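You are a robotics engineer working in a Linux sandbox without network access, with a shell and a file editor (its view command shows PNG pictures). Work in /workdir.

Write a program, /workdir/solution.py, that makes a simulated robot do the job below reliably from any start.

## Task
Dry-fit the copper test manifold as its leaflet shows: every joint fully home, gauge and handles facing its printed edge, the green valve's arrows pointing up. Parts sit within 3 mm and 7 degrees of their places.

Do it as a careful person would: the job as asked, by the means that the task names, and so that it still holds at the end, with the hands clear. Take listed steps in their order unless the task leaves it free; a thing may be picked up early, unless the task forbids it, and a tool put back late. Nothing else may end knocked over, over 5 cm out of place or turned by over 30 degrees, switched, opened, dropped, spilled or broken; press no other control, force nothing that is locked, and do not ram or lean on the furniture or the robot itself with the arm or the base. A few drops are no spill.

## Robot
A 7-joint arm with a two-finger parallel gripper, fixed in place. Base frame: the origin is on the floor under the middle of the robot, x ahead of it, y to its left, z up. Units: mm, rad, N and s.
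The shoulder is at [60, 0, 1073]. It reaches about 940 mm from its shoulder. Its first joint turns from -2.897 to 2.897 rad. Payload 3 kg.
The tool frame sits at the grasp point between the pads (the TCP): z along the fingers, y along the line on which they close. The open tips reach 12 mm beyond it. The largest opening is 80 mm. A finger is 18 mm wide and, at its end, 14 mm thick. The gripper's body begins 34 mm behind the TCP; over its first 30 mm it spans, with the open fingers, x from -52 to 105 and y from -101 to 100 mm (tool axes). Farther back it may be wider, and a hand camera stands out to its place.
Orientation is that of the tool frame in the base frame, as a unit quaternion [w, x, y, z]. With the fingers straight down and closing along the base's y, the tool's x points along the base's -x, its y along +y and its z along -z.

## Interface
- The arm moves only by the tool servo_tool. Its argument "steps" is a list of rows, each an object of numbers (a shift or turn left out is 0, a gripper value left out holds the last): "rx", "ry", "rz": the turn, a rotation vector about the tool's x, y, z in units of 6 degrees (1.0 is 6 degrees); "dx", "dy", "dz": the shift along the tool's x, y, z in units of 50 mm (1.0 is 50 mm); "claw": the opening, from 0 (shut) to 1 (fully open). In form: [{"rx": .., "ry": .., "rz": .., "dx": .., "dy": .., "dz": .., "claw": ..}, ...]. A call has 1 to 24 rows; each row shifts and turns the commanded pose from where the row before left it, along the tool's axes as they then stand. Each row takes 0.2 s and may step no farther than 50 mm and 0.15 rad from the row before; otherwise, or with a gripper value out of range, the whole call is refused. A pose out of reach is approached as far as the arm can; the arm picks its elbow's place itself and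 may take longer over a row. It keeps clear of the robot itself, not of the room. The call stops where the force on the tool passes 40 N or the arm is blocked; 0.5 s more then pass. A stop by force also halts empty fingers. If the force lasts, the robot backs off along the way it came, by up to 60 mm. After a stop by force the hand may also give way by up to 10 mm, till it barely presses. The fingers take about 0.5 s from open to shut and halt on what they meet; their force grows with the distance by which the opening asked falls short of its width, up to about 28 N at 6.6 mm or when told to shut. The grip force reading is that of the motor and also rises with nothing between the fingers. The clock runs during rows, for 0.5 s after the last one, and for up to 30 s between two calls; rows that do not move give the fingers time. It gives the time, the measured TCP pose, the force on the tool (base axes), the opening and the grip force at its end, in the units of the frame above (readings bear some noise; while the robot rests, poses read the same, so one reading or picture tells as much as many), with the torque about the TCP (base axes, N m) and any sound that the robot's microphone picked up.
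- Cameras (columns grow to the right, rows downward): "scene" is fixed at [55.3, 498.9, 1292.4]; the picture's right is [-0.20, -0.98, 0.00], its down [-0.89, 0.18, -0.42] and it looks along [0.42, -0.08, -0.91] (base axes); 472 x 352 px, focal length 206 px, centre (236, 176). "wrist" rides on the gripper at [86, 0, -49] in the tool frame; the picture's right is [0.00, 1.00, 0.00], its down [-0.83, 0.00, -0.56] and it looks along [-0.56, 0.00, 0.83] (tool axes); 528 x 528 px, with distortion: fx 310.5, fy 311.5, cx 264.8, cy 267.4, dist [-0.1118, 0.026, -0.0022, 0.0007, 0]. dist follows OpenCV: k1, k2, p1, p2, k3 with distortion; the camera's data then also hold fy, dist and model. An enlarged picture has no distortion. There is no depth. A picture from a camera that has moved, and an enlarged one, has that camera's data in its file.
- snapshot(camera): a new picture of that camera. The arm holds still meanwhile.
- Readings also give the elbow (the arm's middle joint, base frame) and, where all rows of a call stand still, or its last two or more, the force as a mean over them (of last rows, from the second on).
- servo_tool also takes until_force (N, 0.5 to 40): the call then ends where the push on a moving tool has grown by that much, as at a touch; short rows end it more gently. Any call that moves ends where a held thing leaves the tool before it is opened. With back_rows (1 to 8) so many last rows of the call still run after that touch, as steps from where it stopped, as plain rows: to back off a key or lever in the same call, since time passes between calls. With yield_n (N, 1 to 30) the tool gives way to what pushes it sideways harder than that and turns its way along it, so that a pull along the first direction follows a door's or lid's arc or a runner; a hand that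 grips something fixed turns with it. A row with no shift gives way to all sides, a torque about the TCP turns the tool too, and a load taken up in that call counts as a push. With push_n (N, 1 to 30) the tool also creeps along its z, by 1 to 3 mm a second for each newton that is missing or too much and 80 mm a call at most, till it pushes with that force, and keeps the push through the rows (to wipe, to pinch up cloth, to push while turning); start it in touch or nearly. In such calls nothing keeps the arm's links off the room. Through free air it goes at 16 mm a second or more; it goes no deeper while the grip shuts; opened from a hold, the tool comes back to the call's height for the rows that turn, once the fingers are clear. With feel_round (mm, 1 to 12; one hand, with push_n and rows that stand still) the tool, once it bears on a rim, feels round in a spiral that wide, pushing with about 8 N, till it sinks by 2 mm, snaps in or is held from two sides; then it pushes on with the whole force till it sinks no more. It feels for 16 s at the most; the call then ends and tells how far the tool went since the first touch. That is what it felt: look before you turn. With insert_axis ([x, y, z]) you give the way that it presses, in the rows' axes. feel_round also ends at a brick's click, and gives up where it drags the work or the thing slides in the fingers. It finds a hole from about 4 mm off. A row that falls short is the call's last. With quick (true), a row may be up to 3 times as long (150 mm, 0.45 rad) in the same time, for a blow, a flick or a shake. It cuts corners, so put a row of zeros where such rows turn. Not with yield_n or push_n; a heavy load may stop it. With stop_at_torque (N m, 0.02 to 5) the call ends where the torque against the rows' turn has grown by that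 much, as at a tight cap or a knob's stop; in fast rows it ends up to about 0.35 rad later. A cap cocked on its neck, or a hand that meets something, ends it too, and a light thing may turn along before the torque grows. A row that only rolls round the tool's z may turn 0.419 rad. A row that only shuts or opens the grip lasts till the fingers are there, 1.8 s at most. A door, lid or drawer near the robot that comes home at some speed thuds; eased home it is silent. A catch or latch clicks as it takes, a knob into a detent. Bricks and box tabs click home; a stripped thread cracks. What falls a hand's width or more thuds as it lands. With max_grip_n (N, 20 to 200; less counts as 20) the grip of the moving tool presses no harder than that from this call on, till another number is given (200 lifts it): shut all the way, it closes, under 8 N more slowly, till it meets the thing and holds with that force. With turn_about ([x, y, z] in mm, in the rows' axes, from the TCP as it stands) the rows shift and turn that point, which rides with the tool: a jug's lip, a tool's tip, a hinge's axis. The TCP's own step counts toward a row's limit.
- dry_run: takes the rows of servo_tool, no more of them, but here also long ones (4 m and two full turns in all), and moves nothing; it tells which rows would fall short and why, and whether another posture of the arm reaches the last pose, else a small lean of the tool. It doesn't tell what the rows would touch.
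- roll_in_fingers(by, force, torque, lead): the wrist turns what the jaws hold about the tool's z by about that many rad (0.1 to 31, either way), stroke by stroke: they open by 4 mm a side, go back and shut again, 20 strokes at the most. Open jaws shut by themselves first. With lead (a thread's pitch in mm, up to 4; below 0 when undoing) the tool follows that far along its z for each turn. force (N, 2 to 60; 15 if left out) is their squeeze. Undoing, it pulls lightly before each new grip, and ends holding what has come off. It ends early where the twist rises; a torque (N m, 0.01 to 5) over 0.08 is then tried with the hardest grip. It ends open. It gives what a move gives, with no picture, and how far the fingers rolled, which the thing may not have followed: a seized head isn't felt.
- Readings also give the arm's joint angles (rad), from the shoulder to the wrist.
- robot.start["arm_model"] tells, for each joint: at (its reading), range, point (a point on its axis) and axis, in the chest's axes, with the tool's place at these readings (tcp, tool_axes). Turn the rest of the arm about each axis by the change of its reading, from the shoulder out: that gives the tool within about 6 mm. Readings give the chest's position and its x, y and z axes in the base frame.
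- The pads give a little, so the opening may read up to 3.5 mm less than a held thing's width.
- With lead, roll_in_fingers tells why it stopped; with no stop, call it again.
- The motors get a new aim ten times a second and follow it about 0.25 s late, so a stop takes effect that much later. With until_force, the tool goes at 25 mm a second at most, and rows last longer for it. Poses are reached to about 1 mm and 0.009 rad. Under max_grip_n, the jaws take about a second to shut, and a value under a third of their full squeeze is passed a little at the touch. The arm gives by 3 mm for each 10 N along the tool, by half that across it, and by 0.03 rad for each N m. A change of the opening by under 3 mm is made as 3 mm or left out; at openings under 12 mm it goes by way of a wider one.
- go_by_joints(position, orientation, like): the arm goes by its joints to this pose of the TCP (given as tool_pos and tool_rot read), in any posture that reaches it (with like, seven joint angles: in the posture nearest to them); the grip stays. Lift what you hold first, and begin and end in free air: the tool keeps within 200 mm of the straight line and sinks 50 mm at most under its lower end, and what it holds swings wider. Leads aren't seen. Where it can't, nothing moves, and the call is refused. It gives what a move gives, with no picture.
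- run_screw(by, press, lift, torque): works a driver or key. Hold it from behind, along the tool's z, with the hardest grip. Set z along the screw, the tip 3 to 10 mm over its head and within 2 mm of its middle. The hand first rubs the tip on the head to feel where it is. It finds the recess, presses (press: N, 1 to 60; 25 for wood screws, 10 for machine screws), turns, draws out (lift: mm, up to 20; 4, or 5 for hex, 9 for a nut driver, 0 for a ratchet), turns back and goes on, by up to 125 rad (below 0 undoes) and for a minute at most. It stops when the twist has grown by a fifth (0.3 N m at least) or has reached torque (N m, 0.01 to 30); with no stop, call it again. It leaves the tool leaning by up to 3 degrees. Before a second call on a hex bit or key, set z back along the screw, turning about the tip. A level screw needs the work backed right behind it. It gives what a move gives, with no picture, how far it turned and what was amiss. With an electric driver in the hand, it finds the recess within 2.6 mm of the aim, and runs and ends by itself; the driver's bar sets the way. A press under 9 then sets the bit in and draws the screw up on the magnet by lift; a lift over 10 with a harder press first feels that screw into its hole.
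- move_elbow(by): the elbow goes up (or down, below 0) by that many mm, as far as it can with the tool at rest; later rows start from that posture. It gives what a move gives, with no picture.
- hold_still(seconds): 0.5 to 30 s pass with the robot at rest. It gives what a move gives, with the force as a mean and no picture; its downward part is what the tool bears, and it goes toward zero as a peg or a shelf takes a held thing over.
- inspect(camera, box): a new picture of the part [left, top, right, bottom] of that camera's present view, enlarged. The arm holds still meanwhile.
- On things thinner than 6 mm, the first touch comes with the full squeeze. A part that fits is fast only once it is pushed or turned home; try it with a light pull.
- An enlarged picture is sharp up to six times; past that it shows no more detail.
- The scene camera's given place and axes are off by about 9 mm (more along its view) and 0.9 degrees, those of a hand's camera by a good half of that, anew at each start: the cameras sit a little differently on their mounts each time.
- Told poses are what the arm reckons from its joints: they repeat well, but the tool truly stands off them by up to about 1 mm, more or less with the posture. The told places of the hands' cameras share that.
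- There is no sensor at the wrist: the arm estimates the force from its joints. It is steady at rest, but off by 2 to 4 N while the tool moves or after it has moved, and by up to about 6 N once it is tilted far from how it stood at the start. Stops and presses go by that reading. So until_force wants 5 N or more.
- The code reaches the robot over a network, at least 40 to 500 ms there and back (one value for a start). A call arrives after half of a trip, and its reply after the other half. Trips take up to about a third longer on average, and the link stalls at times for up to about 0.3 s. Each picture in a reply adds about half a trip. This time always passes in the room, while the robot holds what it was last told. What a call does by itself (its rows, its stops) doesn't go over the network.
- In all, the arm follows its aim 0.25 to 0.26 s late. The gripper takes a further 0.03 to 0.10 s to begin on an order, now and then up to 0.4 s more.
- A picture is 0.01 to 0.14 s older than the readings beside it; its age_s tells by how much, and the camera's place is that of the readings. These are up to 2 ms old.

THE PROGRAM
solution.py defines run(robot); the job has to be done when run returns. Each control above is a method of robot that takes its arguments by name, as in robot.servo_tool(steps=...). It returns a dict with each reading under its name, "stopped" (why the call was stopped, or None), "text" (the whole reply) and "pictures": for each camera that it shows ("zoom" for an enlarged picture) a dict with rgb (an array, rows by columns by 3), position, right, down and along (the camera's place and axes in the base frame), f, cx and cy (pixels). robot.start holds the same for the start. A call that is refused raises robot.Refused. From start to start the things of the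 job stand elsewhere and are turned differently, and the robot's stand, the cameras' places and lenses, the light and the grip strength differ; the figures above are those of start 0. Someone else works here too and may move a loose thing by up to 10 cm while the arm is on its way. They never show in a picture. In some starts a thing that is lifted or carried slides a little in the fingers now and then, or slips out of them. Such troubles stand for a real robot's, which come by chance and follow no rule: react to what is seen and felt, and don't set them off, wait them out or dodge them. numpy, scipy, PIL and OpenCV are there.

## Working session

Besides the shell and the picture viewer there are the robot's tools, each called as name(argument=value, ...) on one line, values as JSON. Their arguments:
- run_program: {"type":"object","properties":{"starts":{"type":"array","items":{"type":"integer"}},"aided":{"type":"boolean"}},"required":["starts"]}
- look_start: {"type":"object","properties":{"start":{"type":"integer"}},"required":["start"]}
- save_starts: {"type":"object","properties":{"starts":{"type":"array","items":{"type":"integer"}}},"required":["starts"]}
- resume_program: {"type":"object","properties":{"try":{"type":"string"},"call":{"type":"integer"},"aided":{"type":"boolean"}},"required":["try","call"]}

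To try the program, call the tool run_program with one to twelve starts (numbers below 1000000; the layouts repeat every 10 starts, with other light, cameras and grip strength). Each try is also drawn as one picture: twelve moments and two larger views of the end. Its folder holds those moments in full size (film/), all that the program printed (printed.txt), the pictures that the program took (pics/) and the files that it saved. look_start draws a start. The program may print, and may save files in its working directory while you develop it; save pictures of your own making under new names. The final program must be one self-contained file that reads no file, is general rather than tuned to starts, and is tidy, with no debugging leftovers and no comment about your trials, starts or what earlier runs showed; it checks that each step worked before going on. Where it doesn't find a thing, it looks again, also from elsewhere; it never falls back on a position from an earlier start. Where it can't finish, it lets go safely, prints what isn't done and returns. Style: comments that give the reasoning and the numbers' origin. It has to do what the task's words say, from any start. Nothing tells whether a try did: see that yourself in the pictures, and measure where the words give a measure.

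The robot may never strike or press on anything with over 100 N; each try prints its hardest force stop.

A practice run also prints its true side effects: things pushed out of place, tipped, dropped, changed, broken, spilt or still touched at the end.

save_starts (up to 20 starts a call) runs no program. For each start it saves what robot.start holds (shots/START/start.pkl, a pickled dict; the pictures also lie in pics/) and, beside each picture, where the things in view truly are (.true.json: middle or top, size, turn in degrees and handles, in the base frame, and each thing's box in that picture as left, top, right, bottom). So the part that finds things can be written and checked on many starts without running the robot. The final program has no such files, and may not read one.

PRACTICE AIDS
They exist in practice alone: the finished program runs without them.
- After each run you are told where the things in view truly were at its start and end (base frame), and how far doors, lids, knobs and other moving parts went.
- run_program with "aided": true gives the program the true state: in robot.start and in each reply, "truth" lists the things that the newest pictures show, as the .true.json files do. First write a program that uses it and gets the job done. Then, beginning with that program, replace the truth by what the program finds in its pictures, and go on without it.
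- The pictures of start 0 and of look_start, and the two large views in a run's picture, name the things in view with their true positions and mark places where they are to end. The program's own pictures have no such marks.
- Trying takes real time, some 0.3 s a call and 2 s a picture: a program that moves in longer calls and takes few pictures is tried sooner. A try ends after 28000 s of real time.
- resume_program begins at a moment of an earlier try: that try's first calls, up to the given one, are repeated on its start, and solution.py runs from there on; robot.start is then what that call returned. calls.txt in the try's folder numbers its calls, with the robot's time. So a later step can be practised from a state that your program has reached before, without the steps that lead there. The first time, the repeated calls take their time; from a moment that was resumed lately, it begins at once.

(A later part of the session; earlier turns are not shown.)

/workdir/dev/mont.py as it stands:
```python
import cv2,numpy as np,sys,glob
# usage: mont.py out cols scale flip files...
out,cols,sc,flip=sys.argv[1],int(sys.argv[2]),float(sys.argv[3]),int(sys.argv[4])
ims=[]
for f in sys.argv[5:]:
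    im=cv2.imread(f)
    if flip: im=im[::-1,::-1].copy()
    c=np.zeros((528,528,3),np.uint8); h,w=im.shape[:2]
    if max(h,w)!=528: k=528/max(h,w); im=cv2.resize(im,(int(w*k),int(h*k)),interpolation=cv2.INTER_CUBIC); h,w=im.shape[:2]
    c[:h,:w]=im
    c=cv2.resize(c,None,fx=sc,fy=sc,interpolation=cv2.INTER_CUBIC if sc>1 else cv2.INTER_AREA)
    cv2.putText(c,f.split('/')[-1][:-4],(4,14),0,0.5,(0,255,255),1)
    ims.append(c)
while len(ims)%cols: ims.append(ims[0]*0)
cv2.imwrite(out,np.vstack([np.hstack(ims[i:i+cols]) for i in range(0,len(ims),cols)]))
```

```bash
cd /workdir; ls runs; cat runs/006*/printed.txt | cut -c1-700
```

```text
002_start1
003_start2
004_start2
005_start9
006_start12
006_start2
006_start22
006_start32
go [ 470.  100. 1000.] err [ 0.1 -0.4  0.4] [0.    0.002 0.   ] F [-1.3, -0.5, 0.0] t 1.2
{} [ 469.9   99.7 1000.3] [0.0, 0.0, 1.0, 0.0] [-1.1, -0.5, 0.0] 2.2
{} [ 469.9   99.7 1000.3] [0.0, 0.0, 1.0, 0.0] [-1.2, -0.6, 0.0] 3.2
{} [ 469.9   99.7 1000.3] [0.0, 0.0, 1.0, 0.0] [-1.2, -0.7, -0.1] 4.2
{'dx': 0.01} [ 469.9   99.7 1000.3] [0.0, 0.0, 1.0, 0.0] [-1.2, -0.5, -0.1] 5.2
{'dx': 0.01} [ 469.1  100.1 1000.2] [0.0, 0.0, 1.0, 0.0] [-0.3, -0.8, 0.3] 6.2
{'dx': 0.01} [ 469.1  100.  1000.2] [0.0, 0.0, 1.0, 0.0] [-0.3, -0.8, 0.4] 7.1
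{'dx': 0.004} [ 468.1  100.3 1000.3] [0.0, 0.0, 1.0, 0.0] [0.1, -0.9, 0.8] 8.1
{'dx': 0.004} [ 468.1  100.3 1000.2] [0.0, 0.0, 1.0, 0.0] [0.1, -0.9, 0.9] 9.1
{'dx': -0.01} [ 468.1  100.3 1000.2] [0.0, 0.0, 1.0, 0.0] [0.1, -0.9, 0.7] 10.1
{'dx': -0.01} [ 469.    99.8 1000.3] [0.0, 0.0, 1.0, 0.0] [-1.1, -0.3, 0.6] 11.2
{'dx': -0.01} [ 469.    99.8 1000.3] [0.0, 0.0, 1.0, 0.0] [-1.1, -0.4, 0.5] 12.3
{'rx': 0.05} [ 469.    99.8 1000.3] [0.0, 0.0, 1.0, 0.0] [-1.0, -0.2, 0.7] 13.3
{'rx': 0.05} [ 469.5   99.7 1000.4] [-0.002, 0.0, 1.0, -0.004] [0.7, 0.8, 0.7] 14.4
{'stopped': None, 'text': 'would fall short: row 3, 4 (row 3: the arm is stretched; short by 22.0 mm and 0.0 rad; no clear posture reaches the last pose from here; it does with the tool turned by [0.367, -0.367, 0.0] rad about the base axes)', 'would fall short': 'row 3, 4 (row 3: the arm is stretched; short by 22.0 mm and 0.0 rad; no clear posture reaches the last pose from here; it does with the tool turned by [0.367, -0.367, 0.0] rad about the base axes)', 'pictures': {}}
{'stopped': None, 'text': 'every row is in reach', 'every row is in reach': '', 'pictures': {}}
{'stopped': None, 'text': 'would fall short: row 1 (row 1: joint 2, 7 at its end (1 is at the shoulder); short by 2.0 mm and 1.396 rad; another posture of the arm reaches the last pose)', 'would fall short': 'row 1 (row 1: joint 2, 7 at its end (1 is at the shoulder); short by 2.0 mm and 1.396 rad; another posture of the arm reaches the last pose)', 'pictures': {}}
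go [470. 100. 900.] err [ 0.5 -0.1 -0.4] [ 0.0039 -0.0008  0.001 ] F [0.0, 1.2, 0.9] t 16.9
{'stopped': None, 't': 19.5, 'tool_pos': [470.5, 99.8, 899.7], 'tool_rot': [-0.245, 0.0, 0.969, -0.002], 'force': [0.0, 1.0, 0.7], 'mean force': [0.05, 1.04, 0.75], 'wrist_torque': [-0.06, -0.03, 0.18], 'grip_width': 15.8, 'grip_force': 0.1, 'joint angles': [0.234, 0.173, -0.033, 2.288, 0.105, 1.171, 0.136], 'elbow': [192.8, 29.1, 1369.9], "joints allow a turn about the tool's z of": [1.92, -3.84], 'chest position': [-0.0, 0.0, 1073.1], 'chest axes': [[1.0, 0.0, 0.0], [0.0, 1.0, 0.0], [0.0, 0.0, 1.0]]}
{'stopped': None, 't': 21.2, 'tool_pos': [470.5, 99.8, 899.7], 'tool_rot': [-0.245, 0.0, 0.969, -0.002], 'force': [0.1, 1.2, 0.8], 'mean force': [0.07, 1.06, 0.73], 'wrist_torque': [-0.07, -0.02, 0.18], 'grip_width': 0.0, 'grip_force': 20.5, 'joint angles': [0.234, 0.173, -0.033, 2.288, 0.105, 1.171, 0.136], 'elbow': [192.8, 29.1, 1369.9], "joints allow a turn about the tool's z of": [1.92, -3.84], 'chest position': [-0.0, 0.0, 1073.1], 'chest axes': [[1.0, 0.0, 0.0], [0.0, 1.0, 0.0], [0.0, 0.0, 1.0]]}
go [504.2  60.  945.7] err [-0.48  0.1  -0.13] [-0.004  -0.0029 -0.002 ] F [-0.9, -0.6, -0.7] t 24.5
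go [415.4  60.  935.1] err [0.34 0.   0.3 ] [0.0027 0.007  0.0036] F [-0.1, -1.8, 1.6] t 27.4
go [555.8  60.  975.8] err [-0.42  0.1   0.84] [ 0.001   0.0005 -0.0059] F [-1.2, 1.6, 0.2] t 29.9
go [527.2 107.6 945.7] err [0.41 0.66 0.07] [-0.0043 -0.0059  0.0067] F [-1.0, -1.6, 1.5] t 33.0
go [565.  120.8 945.7] err [ 0.25 -0.12 -0.13] [ 0.0071 -0.0011  0.0008] F [-1.8, -1.4, 1.0] t 35.6
go [527.2  12.4 945.7] err [ 0.11 -0.66 -0.33] [ 0.0043 -0.0059 -0.0067] F [0.2, 2.0, 1.4] t 40.8
go [ 5.650e+02 -8.000e-01  9.457e+02] err [-0.25  0.42 -0.13] [-0.0028  0.0003  0.002 ] F [-1.3, 0.8, 0.8] t 43.6
go [571.8  53.8 975.8] err [-0.47  0.2  -0.16] [-0.0006 -0.0014  0.0005] F [-0.2, -1.7, -1.3] t 46.7
go [544.8  60.  974.9] err [ 0.97  0.07 -0.04] [-0.0017  0.0077 -0.0082] F [0.1, -0.6, 0.4] t 49.6
real 33.57359457015991
go [ 470.  100. 1000.] err [ 0.2 -0.2 -0.3] [-0.004  0.002  0.   ] F [-1.2, 0.1, -0.3] t 1.8
{} [470.1 100.2 999.8] [0.0, 0.0, 1.0, 0.0] [-1.6, 0.0, -0.1] 3.0
{} [470.1 100.2 999.8] [0.0, 0.0, 1.0, 0.0] [-1.6, 0.0, 0.0] 4.2
{} [470.1 100.2 999.8] [0.0, 0.0, 1.0, 0.0] [-1.6, -0.1, -0.1] 5.3
{'dx': 0.01} [470.1 100.2 999.8] [0.0, 0.0, 1.0, 0.0] [-1.5, 0.0, -0.1] 6.5
{'dx': 0.01} [468.6 100.1 999.7] [0.0, 0.0, 1.0, 0.0] [-0.6, -0.5, -1.1] 7.7
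{'dx': 0.01} [468.6 100.1 999.5] [0.0, 0.0, 1.0, 0.0] [-0.6, -0.4, -1.0] 8.9
{'dx': 0.004} [468.6 100.1 999.6] [0.0, 0.0, 1.0, 0.0] [-0.6, -0.5, -0.9] 10.1
{'dx': 0.004} [468.6 100.1 999.6] [0.0, 0.0, 1.0, 0.0] [-0.6, -0.5, -1.0] 11.3
{'dx': -0.01} [468.6 100.1 999.6] [0.0, 0.0, 1.0, 0.0] [-0.6, -0.5, -0.9] 12.5
{'dx': -0.01} [468.6 100.1 999.6] [0.0, 0.0, 1.0, 0.0] [-0.7, -0.5, -0.9] 13.7
{'dx': -0.01} [470.  100.2 999.6] [0.0, 0.0, 1.0, 0.0] [-0.9, 0.3, 0.1] 14.9
{'rx': 0.05} [470.  100.2 999.7] [0.0, 0.0, 1.0, 0.0] [-1.0, 0.3, 0.3] 16.1
{'rx': 0.05} [470.  100.2 999.6] [0.001, 0.0, 1.0, -0.006] [-1.8, 0.5, 0.2] 17.3
{'stopped': None, 'text': 'would fall short: row 3, 4 (row 3: the arm is stretched; short by 21.0 mm and 0.0 rad; no clear posture reaches the last pose from here; it does with the tool turned by [0.367, -0.367, 0.0] rad about the base axes)', 'would fall short': 'row 3, 4 (row 3: the arm is stretched; short by 21.0 mm and 0.0 rad; no clear posture reaches the last pose from here; it does with the tool turned by [0.367, -0.367, 0.0] rad about the base axes)', 'pictures': {}}
{'stopped': None, 'text': 'every row is in reach', 'every row is in reach': '', 'pictures': {}}
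{'stopped': None, 'text': 'would fall short: row 1 (row 1: joint 2, 7 at its end (1 is at the shoulder); short by 2.0 mm and 1.396 rad; another posture of the arm reaches the last pose)', 'would fall short': 'row 1 (row 1: joint 2, 7 at its end (1 is at the shoulder); short by 2.0 mm and 1.396 rad; another posture of the arm reaches the last pose)', 'pictures': {}}
go [470. 100. 900.] err [-0.6  0.   0.6] [0.    0.003 0.   ] F [0.5, 0.0, -1.0] t 20.6
{'stopped': None, 't': 24.4, 'tool_pos': [469.4, 99.9, 900.1], 'tool_rot': [-0.248, 0.001, 0.969, -0.001], 'force': [-0.1, -0.7, -1.6], 'mean force': [-0.17, -0.68, -1.67], 'wrist_torque': [-0.01, 0.1, 0.01], 'grip_width': 16.0, 'grip_force': 0.0, 'joint angles': [0.424, 0.176, -0.225, 2.288, 0.141, 1.18, 0.106], 'elbow': [189.9, 39.1, 1370.0], "joints allow a turn about the tool's z of": [1.92, -3.665], 'chest position': [0.0, 0.0, 1073.0], 'chest axes': [[1.0, 0.0, 0.0], [0.0, 1.0, 0.0], [0.0, 0.0, 1.0]]}
{'stopped': None, 't': 26.5, 'tool_pos': [469.4, 99.9, 900.1], 'tool_rot': [-0.248, 0.001, 0.969, -0.001], 'force': [-0.1, -0.7, -1.7], 'mean force': [-0.2, -0.66, -1.68], 'wrist_torque': [-0.01, 0.1, 0.0], 'grip_width': 0.0, 'grip_force': 33.1, 'joint angles': [0.424, 0.176, -0.225, 2.288, 0.141, 1.18, 0.106], 'elbow': [189.9, 39.1, 1370.0], "joints allow a turn about the tool's z of": [1.92, -3.665], 'chest position': [0.0, 0.0, 1073.0], 'chest axes': [[1.0, 0.0, 0.0], [0.0, 1.0, 0.0], [0.0, 0.0, 1.0]]}
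go [504.2  60.  945.7] err [ 0.32 -0.5   0.67] [-0.006  -0.0009 -0.002 ] F [-1.9, 0.7, 0.0] t 30.7
go [415.4  60.  935.1] err [-0.76  1.1  -0.7 ] [ 0.0086 -0.0013  0.0024] F [0.0, -0.4, -0.1] t 33.8
go [555.8  60.  975.8] err [ 1.18 -0.4   0.24] [-0.0069  0.0047 -0.0072] F [-0.8, 0.4, -1.2] t 37.6
go [527.2 107.6 945.7] err [-0.59  0.06 -0.53] [ 0.0028 -0.0049  0.0022] F [-0.7, -0.8, -0.1] t 41.5
go [565.  120.8 945.7] err [ 0.25 -0.02  0.67] [-0.0014  0.0017 -0.0006] F [-1.6, 0.6, -1.7] t 45.0
go [527.2  12.4 945.7] err [ 0.31  0.24 -0.03] [-0.0027 -0.0004 -0.004 ] F [-1.7, 0.0, -1.5] t 51.1
go [ 5.650e+02 -8.000e-01  9.457e+02] err [-0.35 -0.08 -0.43] [-0.0014  0.0017 -0.0036] F [-1.1, 0.7, -1.2] t 54.6
go [571.8  53.8 975.8] err [-0.17 -0.2  -0.06] [-0.0033  0.0058  0.0072] F [0.2, 0.5, -1.0] t 58.5
go [544.8  60.  974.9] err [ 0.07 -0.03  1.26] [ 0.0007  0.0039 -0.0014] F [-0.5, 0.5, -0.4] t 62.2
real 36.564579486846924
go [ 470.  100. 1000.] err [0.3 0.  0.2] [0. 0. 0.] F [-0.1, -1.3, 0.1] t 3.1
{} [ 470.3  100.  1000.2] [0.0, 0.0, 1.0, 0.0] [0.0, -1.3, 0.0] 4.6
{} [ 470.3  100.  1000.2] [0.0, 0.0, 1.0, 0.0] [0.1, -1.3, 0.1] 5.4
{} [ 470.3  100.  1000.2] [0.0, 0.0, 1.0, 0.0] [0.1, -1.3, 0.1] 6.2
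{'dx': 0.01} [ 470.3  100.  1000.2] [0.0, 0.0, 1.0, 0.0] [0.0, -1.3, 0.1] 7.0
{'dx': 0.01} [ 468.7  100.  1000.3] [0.0, 0.0, 1.0, 0.0] [1.1, 0.0, 1.7] 7.8
{'dx': 0.01} [ 468.7   99.9 1000.2] [0.0, 0.0, 1.0, 0.0] [1.0, 0.1, 1.8] 8.5
{'dx': 0.004} [ 468.7   99.9 1000.2] [0.0, 0.0, 1.0, 0.0] [1.0, 0.0, 1.8] 9.3
{'dx': 0.004} [ 468.7   99.9 1000.2] [0.0, 0.0, 1.0, 0.0] [1.0, 0.0, 1.8] 10.1
{'dx': -0.01} [ 468.7   99.9 1000.2] [0.0, 0.0, 1.0, 0.0] [0.9, 0.0, 1.8] 10.8
{'dx': -0.01} [ 468.7   99.9 1000.2] [0.0, 0.0, 1.0, 0.0] [1.0, 0.0, 1.8] 11.6
{'dx': -0.01} [ 468.7   99.9 1000.2] [0.0, 0.0, 1.0, 0.0] [1.0, 0.0, 1.8] 12.4
{'rx': 0.05} [ 468.7   99.9 1000.2] [0.0, 0.0, 1.0, 0.0] [1.0, 0.0, 1.8] 13.2
{'rx': 0.05} [ 469.4   99.4 1000.3] [0.0, 0.0, 1.0, -0.006] [-0.2, 1.5, 1.5] 13.9
{'stopped': None, 'text': 'would fall short: row 3, 4 (row 3: the arm is stretched; short by 21.0 mm and 0.0 rad; no clear posture reaches the last pose from here; it does with the tool turned by [0.367, -0.367, 0.0] rad about the base axes)', 'would fall short': 'row 3, 4 (row 3: the arm is stretched; short by 21.0 mm and 0.0 rad; no clear posture reaches the last pose from here; it does with the tool turned by [0.367, -0.367, 0.0] rad about the base axes)', 'pictures': {}}
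{'stopped': None, 'text': 'every row is in reach', 'every row is in reach': '', 'pictures': {}}
{'stopped': None, 'text': 'would fall short: row 1 (row 1: joint 2, 7 at its end (1 is at the shoulder); short by 2.0 mm and 1.396 rad; another posture of the arm reaches the last pose)', 'would fall short': 'row 1 (row 1: joint 2, 7 at its end (1 is at the shoulder); short by 2.0 mm and 1.396 rad; another posture of the arm reaches the last pose)', 'pictures': {}}
go [470. 100. 900.] err [0.1 0.5 0.5] [ 0.0005 -0.0028 -0.0019] F [-1.3, 0.9, 0.3] t 15.5
{'stopped': None, 't': 17.1, 'tool_pos': [470.0, 100.7, 899.7], 'tool_rot': [-0.248, -0.001, 0.969, 0.0], 'force': [-0.7, 1.0, 0.4], 'mean force': [-0.61, 0.94, 0.47], 'wrist_torque': [0.09, -0.05, 0.05], 'grip_width': 16.0, 'grip_force': 0.0, 'joint angles': [-0.36, 0.206, 0.565, 2.288, -0.003, 1.168, 0.225], 'elbow': [200.0, -5.1, 1368.1], "joints allow a turn about the tool's z of": [1.92, -4.538], 'chest position': [-0.0, -0.0, 1073.1], 'chest axes': [[1.0, 0.0, 0.0], [0.0, 1.0, 0.0], [0.0, 0.0, 1.0]]}
{'stopped': None, 't': 18.1, 'tool_pos': [470.0, 100.7, 899.7], 'tool_rot': [-0.248, -0.001, 0.969, 0.0], 'force': [-0.6, 0.9, 0.5], 'mean force': [-0.61, 0.95, 0.48], 'wrist_torque': [0.09, -0.03, 0.04], 'grip_width': 0.0, 'grip_force': 29.8, 'joint angles': [-0.36, 0.206, 0.565, 2.288, -0.003, 1.168, 0.225], 'elbow': [200.0, -5.1, 1368.1], "joints allow a turn about the tool's z of": [1.92, -4.538], 'chest position': [-0.0, -0.0, 1073.1], 'chest axes': [[1.0, 0.0, 0.0], [0.0, 1.0, 0.0], [0.0, 0.0, 1.0]]}
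go [504.2  60.  945.7] err [ 0.02 -0.3   0.17] [-0.002  -0.0009  0.006 ] F [-1.7, 1.1, -1.6] t 20.8
go [415.4  60.  935.1] err [-0.56 -0.6  -0.  ] [-0.0007  0.0011 -0.0039] F [-1.0, -0.9, -0.5] t 22.4
go [555.8  60.  975.8] err [ 0.78 -0.1  -0.36] [ 0.0023 -0.0035 -0.0016] F [-0.8, 1.1, -2.4] t 24.4
go [527.2 107.6 945.7] err [-0.99  0.76  0.27] [-0.0009  0.0058  0.0067] F [-0.8, -0.3, 1.3] t 26.6
go [565.  120.8 945.7] err [ 0.95  0.58 -0.03] [ 0.0014 -0.004   0.0036] F [0.4, -0.4, -1.1] t 28.4
go [527.2  12.4 945.7] err [ 0.21 -0.76  0.07] [-0.0001 -0.0014 -0.0085] F [-0.3, -0.6, -0.5] t 32.9
go [ 5.650e+02 -8.000e-01  9.457e+02] err [-0.55 -0.58  0.07] [-0.0057  0.0003  0.002 ] F [-0.4, 0.9, 0.5] t 34.7
go [571.8  53.8 975.8] err [0.23 0.5  0.24] [0.0021 0.0063 0.0017] F [1.6, 1.1, 1.0] t 36.9
go [544.8  60.  974.9] err [ 0.17 -0.43 -0.04] [0.0022 0.0058 0.001 ] F [0.3, 0.6, 1.6] t 38.9
real 29.48420524597168
go [ 470.  100. 1000.] err [ 0.2  0.7 -0.5] [0. 0. 0.] F [0.0, -1.0, -1.2] t 1.7
{} [470.2 100.3 999.6] [0.001, 0.0, 1.0, 0.0] [0.0, -0.8, -1.3] 2.6
{} [470.2 100.3 999.5] [0.0, 0.0, 1.0, 0.0] [-0.1, -0.8, -1.3] 3.4
{} [470.2 100.3 999.5] [0.0, 0.0, 1.0, 0.0] [0.0, -0.8, -1.3] 4.2
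{'dx': 0.01} [469.5 100.1 999.8] [0.001, 0.0, 1.0, 0.0] [0.2, -0.2, -1.1] 5.0
{'dx': 0.01} [469.4 100.1 999.6] [0.0, 0.0, 1.0, 0.0] [0.0, -0.3, -1.1] 5.8
{'dx': 0.01} [469.5 100.1 999.7] [0.0, 0.0, 1.0, 0.0] [0.1, -0.2, -1.1] 6.7
{'dx': 0.004} [468.1  99.7 999.7] [0.001, 0.0, 1.0, 0.0] [-0.3, -0.3, -0.2] 7.5
{'dx': 0.004} [468.1  99.7 999.7] [0.0, 0.0, 1.0, 0.0] [-0.3, -0.3, -0.2] 8.3
{'dx': -0.01} [468.1  99.7 999.7] [0.0, 0.0, 1.0, 0.0] [-0.3, -0.3, -0.2] 9.2
{'dx': -0.01} [469.2  99.9 999.6] [0.0, 0.0, 1.0, 0.0] [-0.6, -0.2, -0.2] 10.0
{'dx': -0.01} [469.2 100.  999.7] [0.0, 0.0, 1.0, 0.0] [-0.6, -0.3, -0.2] 10.9
{'rx': 0.05} [469.2 100.  999.7] [0.0, 0.0, 1.0, 0.0] [-0.6, -0.2, -0.2] 11.8
{'rx': 0.05} [469.2 100.  999.7] [0.002, 0.0, 1.0, -0.004] [-0.5, 0.1, -1.1] 12.7
{'stopped': None, 'text': 'would fall short: row 3, 4 (row 3: the arm is stretched; short by 21.0 mm and 0.0 rad; no clear posture reaches the last pose from here; it does with the tool turned by [0.367, -0.367, 0.0] rad about the base axes)', 'would fall short': 'row 3, 4 (row 3: the arm is stretched; short by 21.0 mm and 0.0 rad; no clear posture reaches the last pose from here; it does with the tool turned by [0.367, -0.367, 0.0] rad about the base axes)', 'pictures': {}}
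{'stopped': None, 'text': 'every row is in reach', 'every row is in reach': '', 'pictures': {}}
{'stopped': None, 'text': 'would fall short: row 1 (row 1: joint 2, 7 at its end (1 is at the shoulder); short by 2.0 mm and 1.396 rad; another posture of the arm reaches the last pose)', 'would fall short': 'row 1 (row 1: joint 2, 7 at its end (1 is at the shoulder); short by 2.0 mm and 1.396 rad; another posture of the arm reaches the last pose)', 'pictures': {}}
go [470. 100. 900.] err [-0.5 -0.5  0.1] [0.0019 0.0055 0.0005] F [0.5, -1.3, 1.6] t 14.5
{'stopped': None, 't': 16.3, 'tool_pos': [469.6, 99.5, 900.4], 'tool_rot': [-0.249, 0.0, 0.969, -0.002], 'force': [0.3, -1.2, 1.6], 'mean force': [0.29, -1.19, 1.65], 'wrist_torque': [0.16, -0.13, -0.12], 'grip_width': 15.7, 'grip_force': 0.2, 'joint angles': [-0.07, 0.18, 0.272, 2.288, 0.054, 1.175, 0.176], 'elbow': [195.9, 13.0, 1369.9], "joints allow a turn about the tool's z of": [1.92, -3.84], 'chest position': [0.0, -0.1, 1073.1], 'chest axes': [[1.0, 0.0, 0.0], [0.0, 1.0, 0.0], [0.0, 0.0, 1.0]]}
{'stopped': None, 't': 17.5, 'tool_pos': [469.6, 99.5, 900.4], 'tool_rot': [-0.249, 0.0, 0.969, -0.002], 'force': [0.3, -1.2, 1.6], 'mean force': [0.3, -1.2, 1.64], 'wrist_torque': [0.17, -0.13, -0.11], 'grip_width': 0.0, 'grip_force': 15.7, 'joint angles': [-0.07, 0.18, 0.272, 2.288, 0.054, 1.175, 0.176], 'elbow': [195.9, 13.0, 1369.9], "joints allow a turn about the tool's z of": [1.92, -3.84], 'chest position': [0.0, -0.1, 1073.1], 'chest axes': [[1.0, 0.0, 0.0], [0.0, 1.0, 0.0], [0.0, 0.0, 1.0]]}
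go [504.2  60.  945.7] err [0.22 0.3  0.27] [-0.004   0.0031 -0.002 ] F [-2.6, 0.4, 0.3] t 20.4
go [415.4  60.  935.1] err [-0.06  0.   -0.1 ] [ 0.0023 -0.0111  0.0016] F [-1.3, -0.9, 0.9] t 23.9
go [555.8  60.  975.8] err [ 0.68 -0.1  -0.96] [0.0059 0.0106 0.001 ] F [0.0, -1.3, -1.1] t 26.1
go [527.2 107.6 945.7] err [0.21 0.26 0.07] [-0.0072  0.0066  0.0041] F [-0.3, -0.7, 0.3] t 28.5
go [565.  120.8 945.7] err [-0.35 -0.52 -0.13] [ 0.0014 -0.004  -0.002 ] F [-1.1, -1.0, 1.3] t 30.5
go [527.2  12.4 945.7] err [ 0.41  0.34 -0.63] [-0.0001 -0.0058 -0.0067] F [-2.2, 0.2, 1.5] t 35.0
go [ 5.650e+02 -8.000e-01  9.457e+02] err [-0.25  1.22 -0.43] [-0.0028  0.0059 -0.0008] F [-1.7, 1.8, 2.1] t 37.0
go [571.8  53.8 975.8] err [ 0.23 -1.1   1.14] [ 0.0012 -0.0002  0.0053] F [-2.0, -0.4, 2.9] t 39.6
go [544.8  60.  974.9] err [-0.13  0.47 -0.24] [-0.0037 -0.0005 -0.0087] F [-0.6, 0.1, 1.4] t 41.9
real 30.564333200454712
```

```bash
cd /workdir; z=(runs/006_start2/pics/*zoom.png); y=(runs/006_start32/pics/*zoom.png); python3 dev/mont.py view/a.png 3 1 0 ${z[@]:0:4} ${y[@]:0:1} ${y[@]:2:1} ${z[@]:4:1} ${z[@]:8:1} ${y[@]:12:1}
```

```text
(no output)
```

View /workdir/view/a.png

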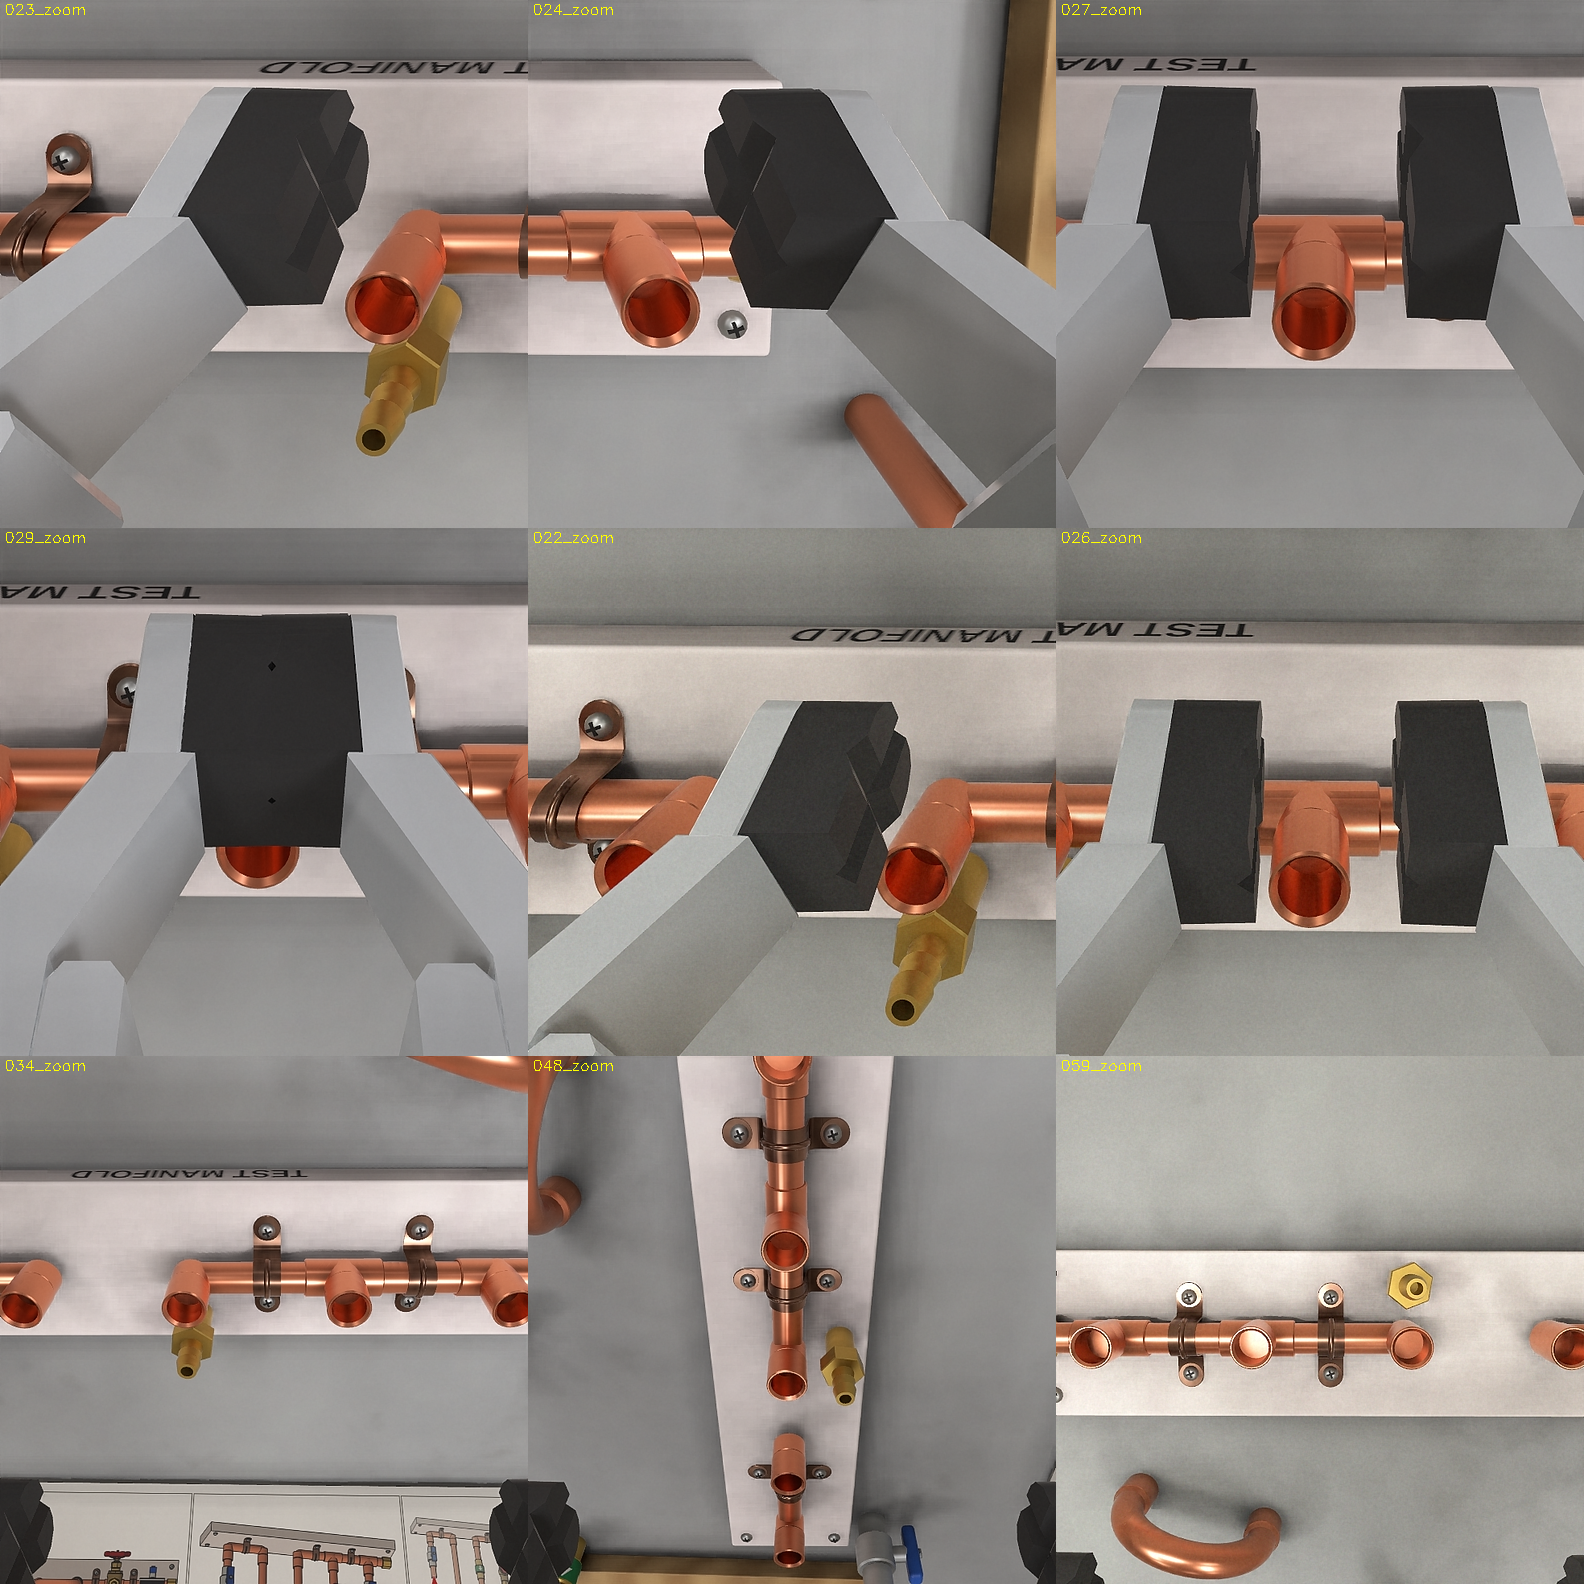

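```bash
cd /workdir; cat runs/006_start2/pics/023_zoom.json; echo; cat runs/006_start2/pics/022_wrist.json; echo; mkdir -p src; cat > src/a_geom.py <<'E'
import numpy as np
import cv2
from scipy import ndimage
from scipy.spatial.transform import Rotation

# ----------------------------------------------------------------------------- geometry
# A pose is a 4 x 4 matrix; lengths are in mm and angles in rad.

X, Y, Z = np.eye(3)


def unit(v):
    v = np.asarray(v, float)
    return v / np.maximum(np.linalg.norm(v, axis=-1, keepdims=True), 1e-12)


def rot(vector):
    return Rotation.from_rotvec(np.array(vector, float)).as_matrix()


def rotvec(R):
    return Rotation.from_matrix(R).as_rotvec()


def pose(R=np.eye(3), p=(0, 0, 0)):
    R, p = np.asarray(R, float), np.asarray(p, float)
    T = np.zeros(np.broadcast_shapes(R.shape[:-2], p.shape[:-1]) + (4, 4))
    T[..., :3, :3], T[..., :3, 3], T[..., 3, 3] = R, p, 1
    return T


def inverse(T):
    Rt = np.swapaxes(T[..., :3, :3], -1, -2)
    return pose(Rt, -(Rt @ T[..., :3, 3:])[..., 0])


def apply(T, points):
    return np.asarray(points, float) @ np.swapaxes(T[..., :3, :3], -1, -2) + (
        T[:3, 3] if T.ndim == 2 else T[..., None, :3, 3])


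def shifted(T, by):
    return pose(T[..., :3, :3], T[..., :3, 3] + by)


def frame_along(axis):
    """Some rotation whose z is the given axis."""
    z = unit(axis)
    x = unit(np.cross(Y if abs(z[1]) < 0.9 else X, z))
    return np.column_stack([x, np.cross(z, x), z])


def angle_between(a, b):
    return np.arccos(np.clip(np.sum(unit(a) * unit(b), -1), -1, 1))


def wrap(angle):
    return (angle + np.pi) % (2 * np.pi) - np.pi


def heading(v):
    return np.arctan2(v[1], v[0])


class Cone:
    """A cone or cylinder from a to b. `rims` lists the circles (0 at a, 1 at b; radius) that
    show as edges; `sides` is False where the true outline is not round (a hexagon, say)."""

    def __init__(self, a, b, ra, rb, colour, rims=None, sides=True):
        a, b = np.array(a, float), np.array(b, float)
        self.frame, self.length = pose(frame_along(b - a), a), np.linalg.norm(b - a)
        self.ra, self.rb, self.colour, self.sides = ra, rb, colour, sides
        self.rims = [(0, ra), (1, rb)] if rims is None else rims
        self.centre, self.reach = (a + b) / 2, np.hypot(self.length / 2, max(ra, rb))
        self.into = inverse(self.frame)

    def distance(self, points):
        q = apply(self.into, points)
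        z = q[..., 2]
        radius = self.ra + (self.rb - self.ra) * np.clip(z / self.length, 0, 1)
        u, v = np.hypot(q[..., 0], q[..., 1]) - radius, np.abs(z - self.length / 2) - self.length / 2
        return np.hypot(np.maximum(u, 0), np.maximum(v, 0)) + np.minimum(np.maximum(u, v), 0)

    def entry(self, eye, rays):
        """The least t at which eye + t * ray is inside; infinite where the ray misses."""
        o, d = apply(self.into, eye), rays @ self.frame[:3, :3]
        k = (self.rb - self.ra) / self.length
        r, dz = self.ra + k * o[2], np.where(np.abs(d[:, 2]) < 1e-9, 1e-9, d[:, 2])
        a = d[:, 0] ** 2 + d[:, 1] ** 2 - (k * dz) ** 2
        a = np.where(np.abs(a) < 1e-9, 1e-9, a)
        b = o[0] * d[:, 0] + o[1] * d[:, 1] - r * k * dz
        square = b * b - a * (o[0] ** 2 + o[1] ** 2 - r * r)
        root = np.sqrt(np.maximum(square, 0))
        t0, t1 = (-b - root) / a, (-b + root) / a
        # A ray steeper than the cone's side stays inside it toward the wide end.
        near = np.where((a < 0) & (k * dz < 0), -np.inf, t0)
        far = np.where((a < 0) & (k * dz > 0), np.inf, t1)
        s0, s1 = -o[2] / dz, (self.length - o[2]) / dz
        near, far = np.maximum(near, np.minimum(s0, s1)), np.minimum(far, np.maximum(s0, s1))
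        return np.where((square > 0) & (near < far) & (near > 0), near, np.inf)

    def edges(self, eye, pitch):
        """Points on the rims and on the outline as seen from the eye, with their tangents."""
        points, tangents = [np.zeros((0, 3))], [np.zeros((0, 3))]
        for end, r in self.rims:
            t = np.linspace(0, 2 * np.pi, max(8, int(2 * np.pi * r / pitch)), endpoint=False)
            points.append(np.column_stack([r * np.cos(t), r * np.sin(t), 0 * t + end * self.length]))
            tangents.append(np.column_stack([-np.sin(t), np.cos(t), 0 * t]))
        o, k = apply(self.into, eye), (self.rb - self.ra) / self.length
        cosine = (self.ra + k * o[2]) / max(np.hypot(o[0], o[1]), 1e-6)
        if self.sides and abs(cosine) < 0.98:
            n = max(1, int(self.length / pitch))
            z = (np.arange(n) + 0.5) / n * self.length
            for t in heading(o) + np.array([1, -1]) * np.arccos(cosine):
                out = np.array([np.cos(t), np.sin(t), 0])
                points.append(np.outer(self.ra + k * z, out) + np.outer(z, Z))
                tangents.append(np.tile(unit(k * out + Z), (n, 1)))
        return apply(self.frame, np.vstack(points)), np.vstack(tangents) @ self.frame[:3, :3].T

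    def surface(self, pitch):
        rings = [(self.ra + (self.rb - self.ra) * s, s * self.length)
                 for s in np.linspace(0, 1, int(np.ceil(self.length / pitch)) + 1)]
        rings += [(r, z) for top, z in ((self.ra, 0), (self.rb, self.length))
                  for r in np.arange(top - pitch, 0, -pitch)]
        points = []
        for r, z in rings:
            t = np.linspace(0, 2 * np.pi, int(np.ceil(2 * np.pi * r / pitch)), endpoint=False)
            points.append(np.column_stack([r * np.cos(t), r * np.sin(t), 0 * t + z]))
        return apply(self.frame, np.vstack(points))


class Box:
    """A box between two corners, given in `frame`."""

    def __init__(self, low, high, colour, frame=np.eye(4), sides=True):
        low, high = np.array(low, float), np.array(high, float)
        self.frame = frame @ pose(p=(low + high) / 2)
        self.half, self.colour, self.sides = np.abs(high - low) / 2, colour, sides
        self.centre, self.reach = self.frame[:3, 3], np.linalg.norm(self.half)
        self.into = inverse(self.frame)

    def distance(self, points):
        q = np.abs(apply(self.into, points)) - self.half
        return np.linalg.norm(np.maximum(q, 0), axis=-1) + np.minimum(q.max(-1), 0)

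    def entry(self, eye, rays):
        o, d = apply(self.into, eye), rays @ self.frame[:3, :3]
        d = np.where(np.abs(d) < 1e-9, 1e-9, d)
        a, b = (-self.half - o) / d, (self.half - o) / d
        near, far = np.minimum(a, b).max(1), np.maximum(a, b).min(1)
        return np.where((near < far) & (near > 0), near, np.inf)

    def edges(self, eye, pitch):
        points, tangents = [np.zeros((0, 3))], [np.zeros((0, 3))]
        for i in range(3 if self.sides else 0):
            n = max(1, int(2 * self.half[i] / pitch))
            for u, v in ((1, 1), (1, -1), (-1, 1), (-1, -1)):
                line = np.tile(np.roll([0., u, v], i), (n, 1))
                line[:, i] = (2 * np.arange(n) + 1) / n - 1
                points.append(line * self.half)
                tangents.append(np.tile(np.eye(3)[i], (n, 1)))
        return apply(self.frame, np.vstack(points)), np.vstack(tangents) @ self.frame[:3, :3].T

    def surface(self, pitch):
        axes = [np.linspace(-h, h, int(np.ceil(2 * h / pitch)) + 1) for h in self.half]
        grid = np.stack(np.meshgrid(*axes), -1).reshape(-1, 3)
        return apply(self.frame, grid[(np.abs(grid) > self.half - 1e-6).any(1)])


class Shape:
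    """A rigid union of cones and boxes."""

    def __init__(self, solids):
        self.solids = solids
        self.skins = {}
        corners = np.vstack([s.surface(max(4, s.reach / 3)) for s in solids])
        self.centre = (corners.min(0) + corners.max(0)) / 2
        self.reach = np.linalg.norm(corners - self.centre, axis=1).max()

    def distance(self, points):
        return np.min([s.distance(points) for s in self.solids], axis=0)

    def entries(self, eye, rays):
        return np.array([s.entry(eye, rays) for s in self.solids])

    def hides(self, eye, points, slack=0.6):
        """Which points lie more than the slack behind the surface, seen from the eye."""
        rays = points - eye
        length = np.linalg.norm(rays, axis=1)
        hidden = np.zeros(len(points), bool)
        near = np.linalg.norm(np.cross(rays, self.centre - eye), axis=1) < self.reach * length
        if near.any():
            hidden[near] = (1 - self.entries(eye, rays[near]).min(0)) * length[near] > slack
        return hidden

    def edges(self, eye, pitch):
        """The edge points that the shape itself doesn't hide, with their tangents."""
        found = [s.edges(eye, pitch) for s in self.solids]
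        points, tangents = (np.vstack(column) for column in zip(*found))
        # A ray along an outline only grazes its own cone, so it's aimed a hair to each side.
        aside = 0.05 * unit(np.cross(points - eye, tangents))
        seen = ~(self.hides(eye, points + aside) & self.hides(eye, points - aside))
        return points[seen], tangents[seen]

    def skin(self, pitch):
        """Points on the outer surface, about a pitch apart."""
        if pitch not in self.skins:
            points = np.vstack([s.surface(pitch) for s in self.solids])
            self.skins[pitch] = points[self.distance(points) > -0.3]
        return self.skins[pitch]
E
cat > dev/t.py <<'E'
exec(open('src/a_geom.py').read())
import pickle
out=pickle.load(open('runs/006_start2/cal.pkl','rb'))
for o in out[:8]:
    print(o[0],{k:v for k,v in o[-1].items() if k!='rgb'})
E
python3 dev/t.py | cut -c1-330
```

```text
{"position": [417.6, 100.5, 983.8], "right": [-0.0005, 1.0, -0.0016], "down": [0.9955, 0.0007, 0.0953], "along": [0.0953, -0.0015, -0.9955], "f": 791.4, "cx": 684.2, "cy": -147.6, "age_s": 0.023}
{"position": [417.6, 100.5, 983.8], "right": [-0.0005, 1.0, -0.0016], "down": [0.9955, 0.0006, 0.0948], "along": [0.0948, -0.0015, -0.9955], "f": 310.5, "cx": 264.8, "cy": 267.4, "fy": 311.5, "dist": [-0.1118, 0.026, -0.0022, 0.0007, 0], "model": "radial", "age_s": 0.028}
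wide {'position': array([417.6, 100.5, 983.8]), 'right': array([-5.0e-04,  1.0e+00, -1.6e-03]), 'down': array([9.955e-01, 6.000e-04, 9.480e-02]), 'along': array([ 0.0948, -0.0015, -0.9955]), 'f': 310.5, 'cx': 264.8, 'cy': 267.4, 'fy': 311.5, 'dist': array([-0.1118,  0.026 , -0.0022,  0.0007,  0.    ]), 'model': 'radial', 'age_s'
pad {'position': array([417.6, 100.5, 983.8]), 'right': array([-5.0e-04,  1.0e+00, -1.6e-03]), 'down': array([9.955e-01, 7.000e-04, 9.530e-02]), 'along': array([ 0.0953, -0.0015, -0.9955]), 'f': 791.4, 'cx': 684.2, 'cy': -147.6, 'age_s': 0.023}
pad {'position': array([417.6, 100.5, 983.8]), 'right': array([-5.0e-04,  1.0e+00, -1.7e-03]), 'down': array([9.955e-01, 7.000e-04, 9.530e-02]), 'along': array([ 0.0953, -0.0016, -0.9955]), 'f': 791.7, 'cx': -147.3, 'cy': -147.7, 'age_s': 0.041}
pad {'position': array([417.6, 100.5, 983.8]), 'right': array([-5.0e-04,  1.0e+00, -1.6e-03]), 'down': array([9.955e-01, 7.000e-04, 9.530e-02]), 'along': array([ 0.0953, -0.0016, -0.9955]), 'f': 841.7, 'cx': 269.9, 'cy': -164.9, 'age_s': 0.043}
pad {'position': array([417.6, 100.5, 983.8]), 'right': array([-5.0e-04,  1.0e+00, -1.7e-03]), 'down': array([9.955e-01, 7.000e-04, 9.520e-02]), 'along': array([ 0.0952, -0.0016, -0.9955]), 'f': 841.7, 'cx': 269.9, 'cy': -164.9, 'age_s': 0.021}
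wide {'position': array([417.9,  60.1, 994.2]), 'right': array([-0.0023,  1.    ,  0.0045]), 'down': array([ 8.266e-01, -6.000e-04,  5.629e-01]), 'along': array([ 0.5629,  0.0049, -0.8266]), 'f': 310.5, 'cx': 264.8, 'cy': 267.4, 'fy': 311.5, 'dist': array([-0.1118,  0.026 , -0.0022,  0.0007,  0.    ]), 'model': 'radial', 'age_s'
man {'position': array([417.9,  60.1, 994.2]), 'right': array([-0.0023,  1.    ,  0.0044]), 'down': array([ 8.269e-01, -7.000e-04,  5.625e-01]), 'along': array([ 0.5625,  0.0049, -0.8268]), 'f': 543.0, 'cx': 268.7, 'cy': 260.5, 'age_s': 0.046}
wide {'position': array([317.2,  61.6, 948.3]), 'right': array([ 0.003 ,  1.    , -0.0043]), 'down': array([0.5677, 0.0018, 0.8232]), 'along': array([ 0.8232, -0.005 , -0.5677]), 'f': 310.5, 'cx': 264.8, 'cy': 267.4, 'fy': 311.5, 'dist': array([-0.1118,  0.026 , -0.0022,  0.0007,  0.    ]), 'model': 'radial', 'age_s': 0.041}
```

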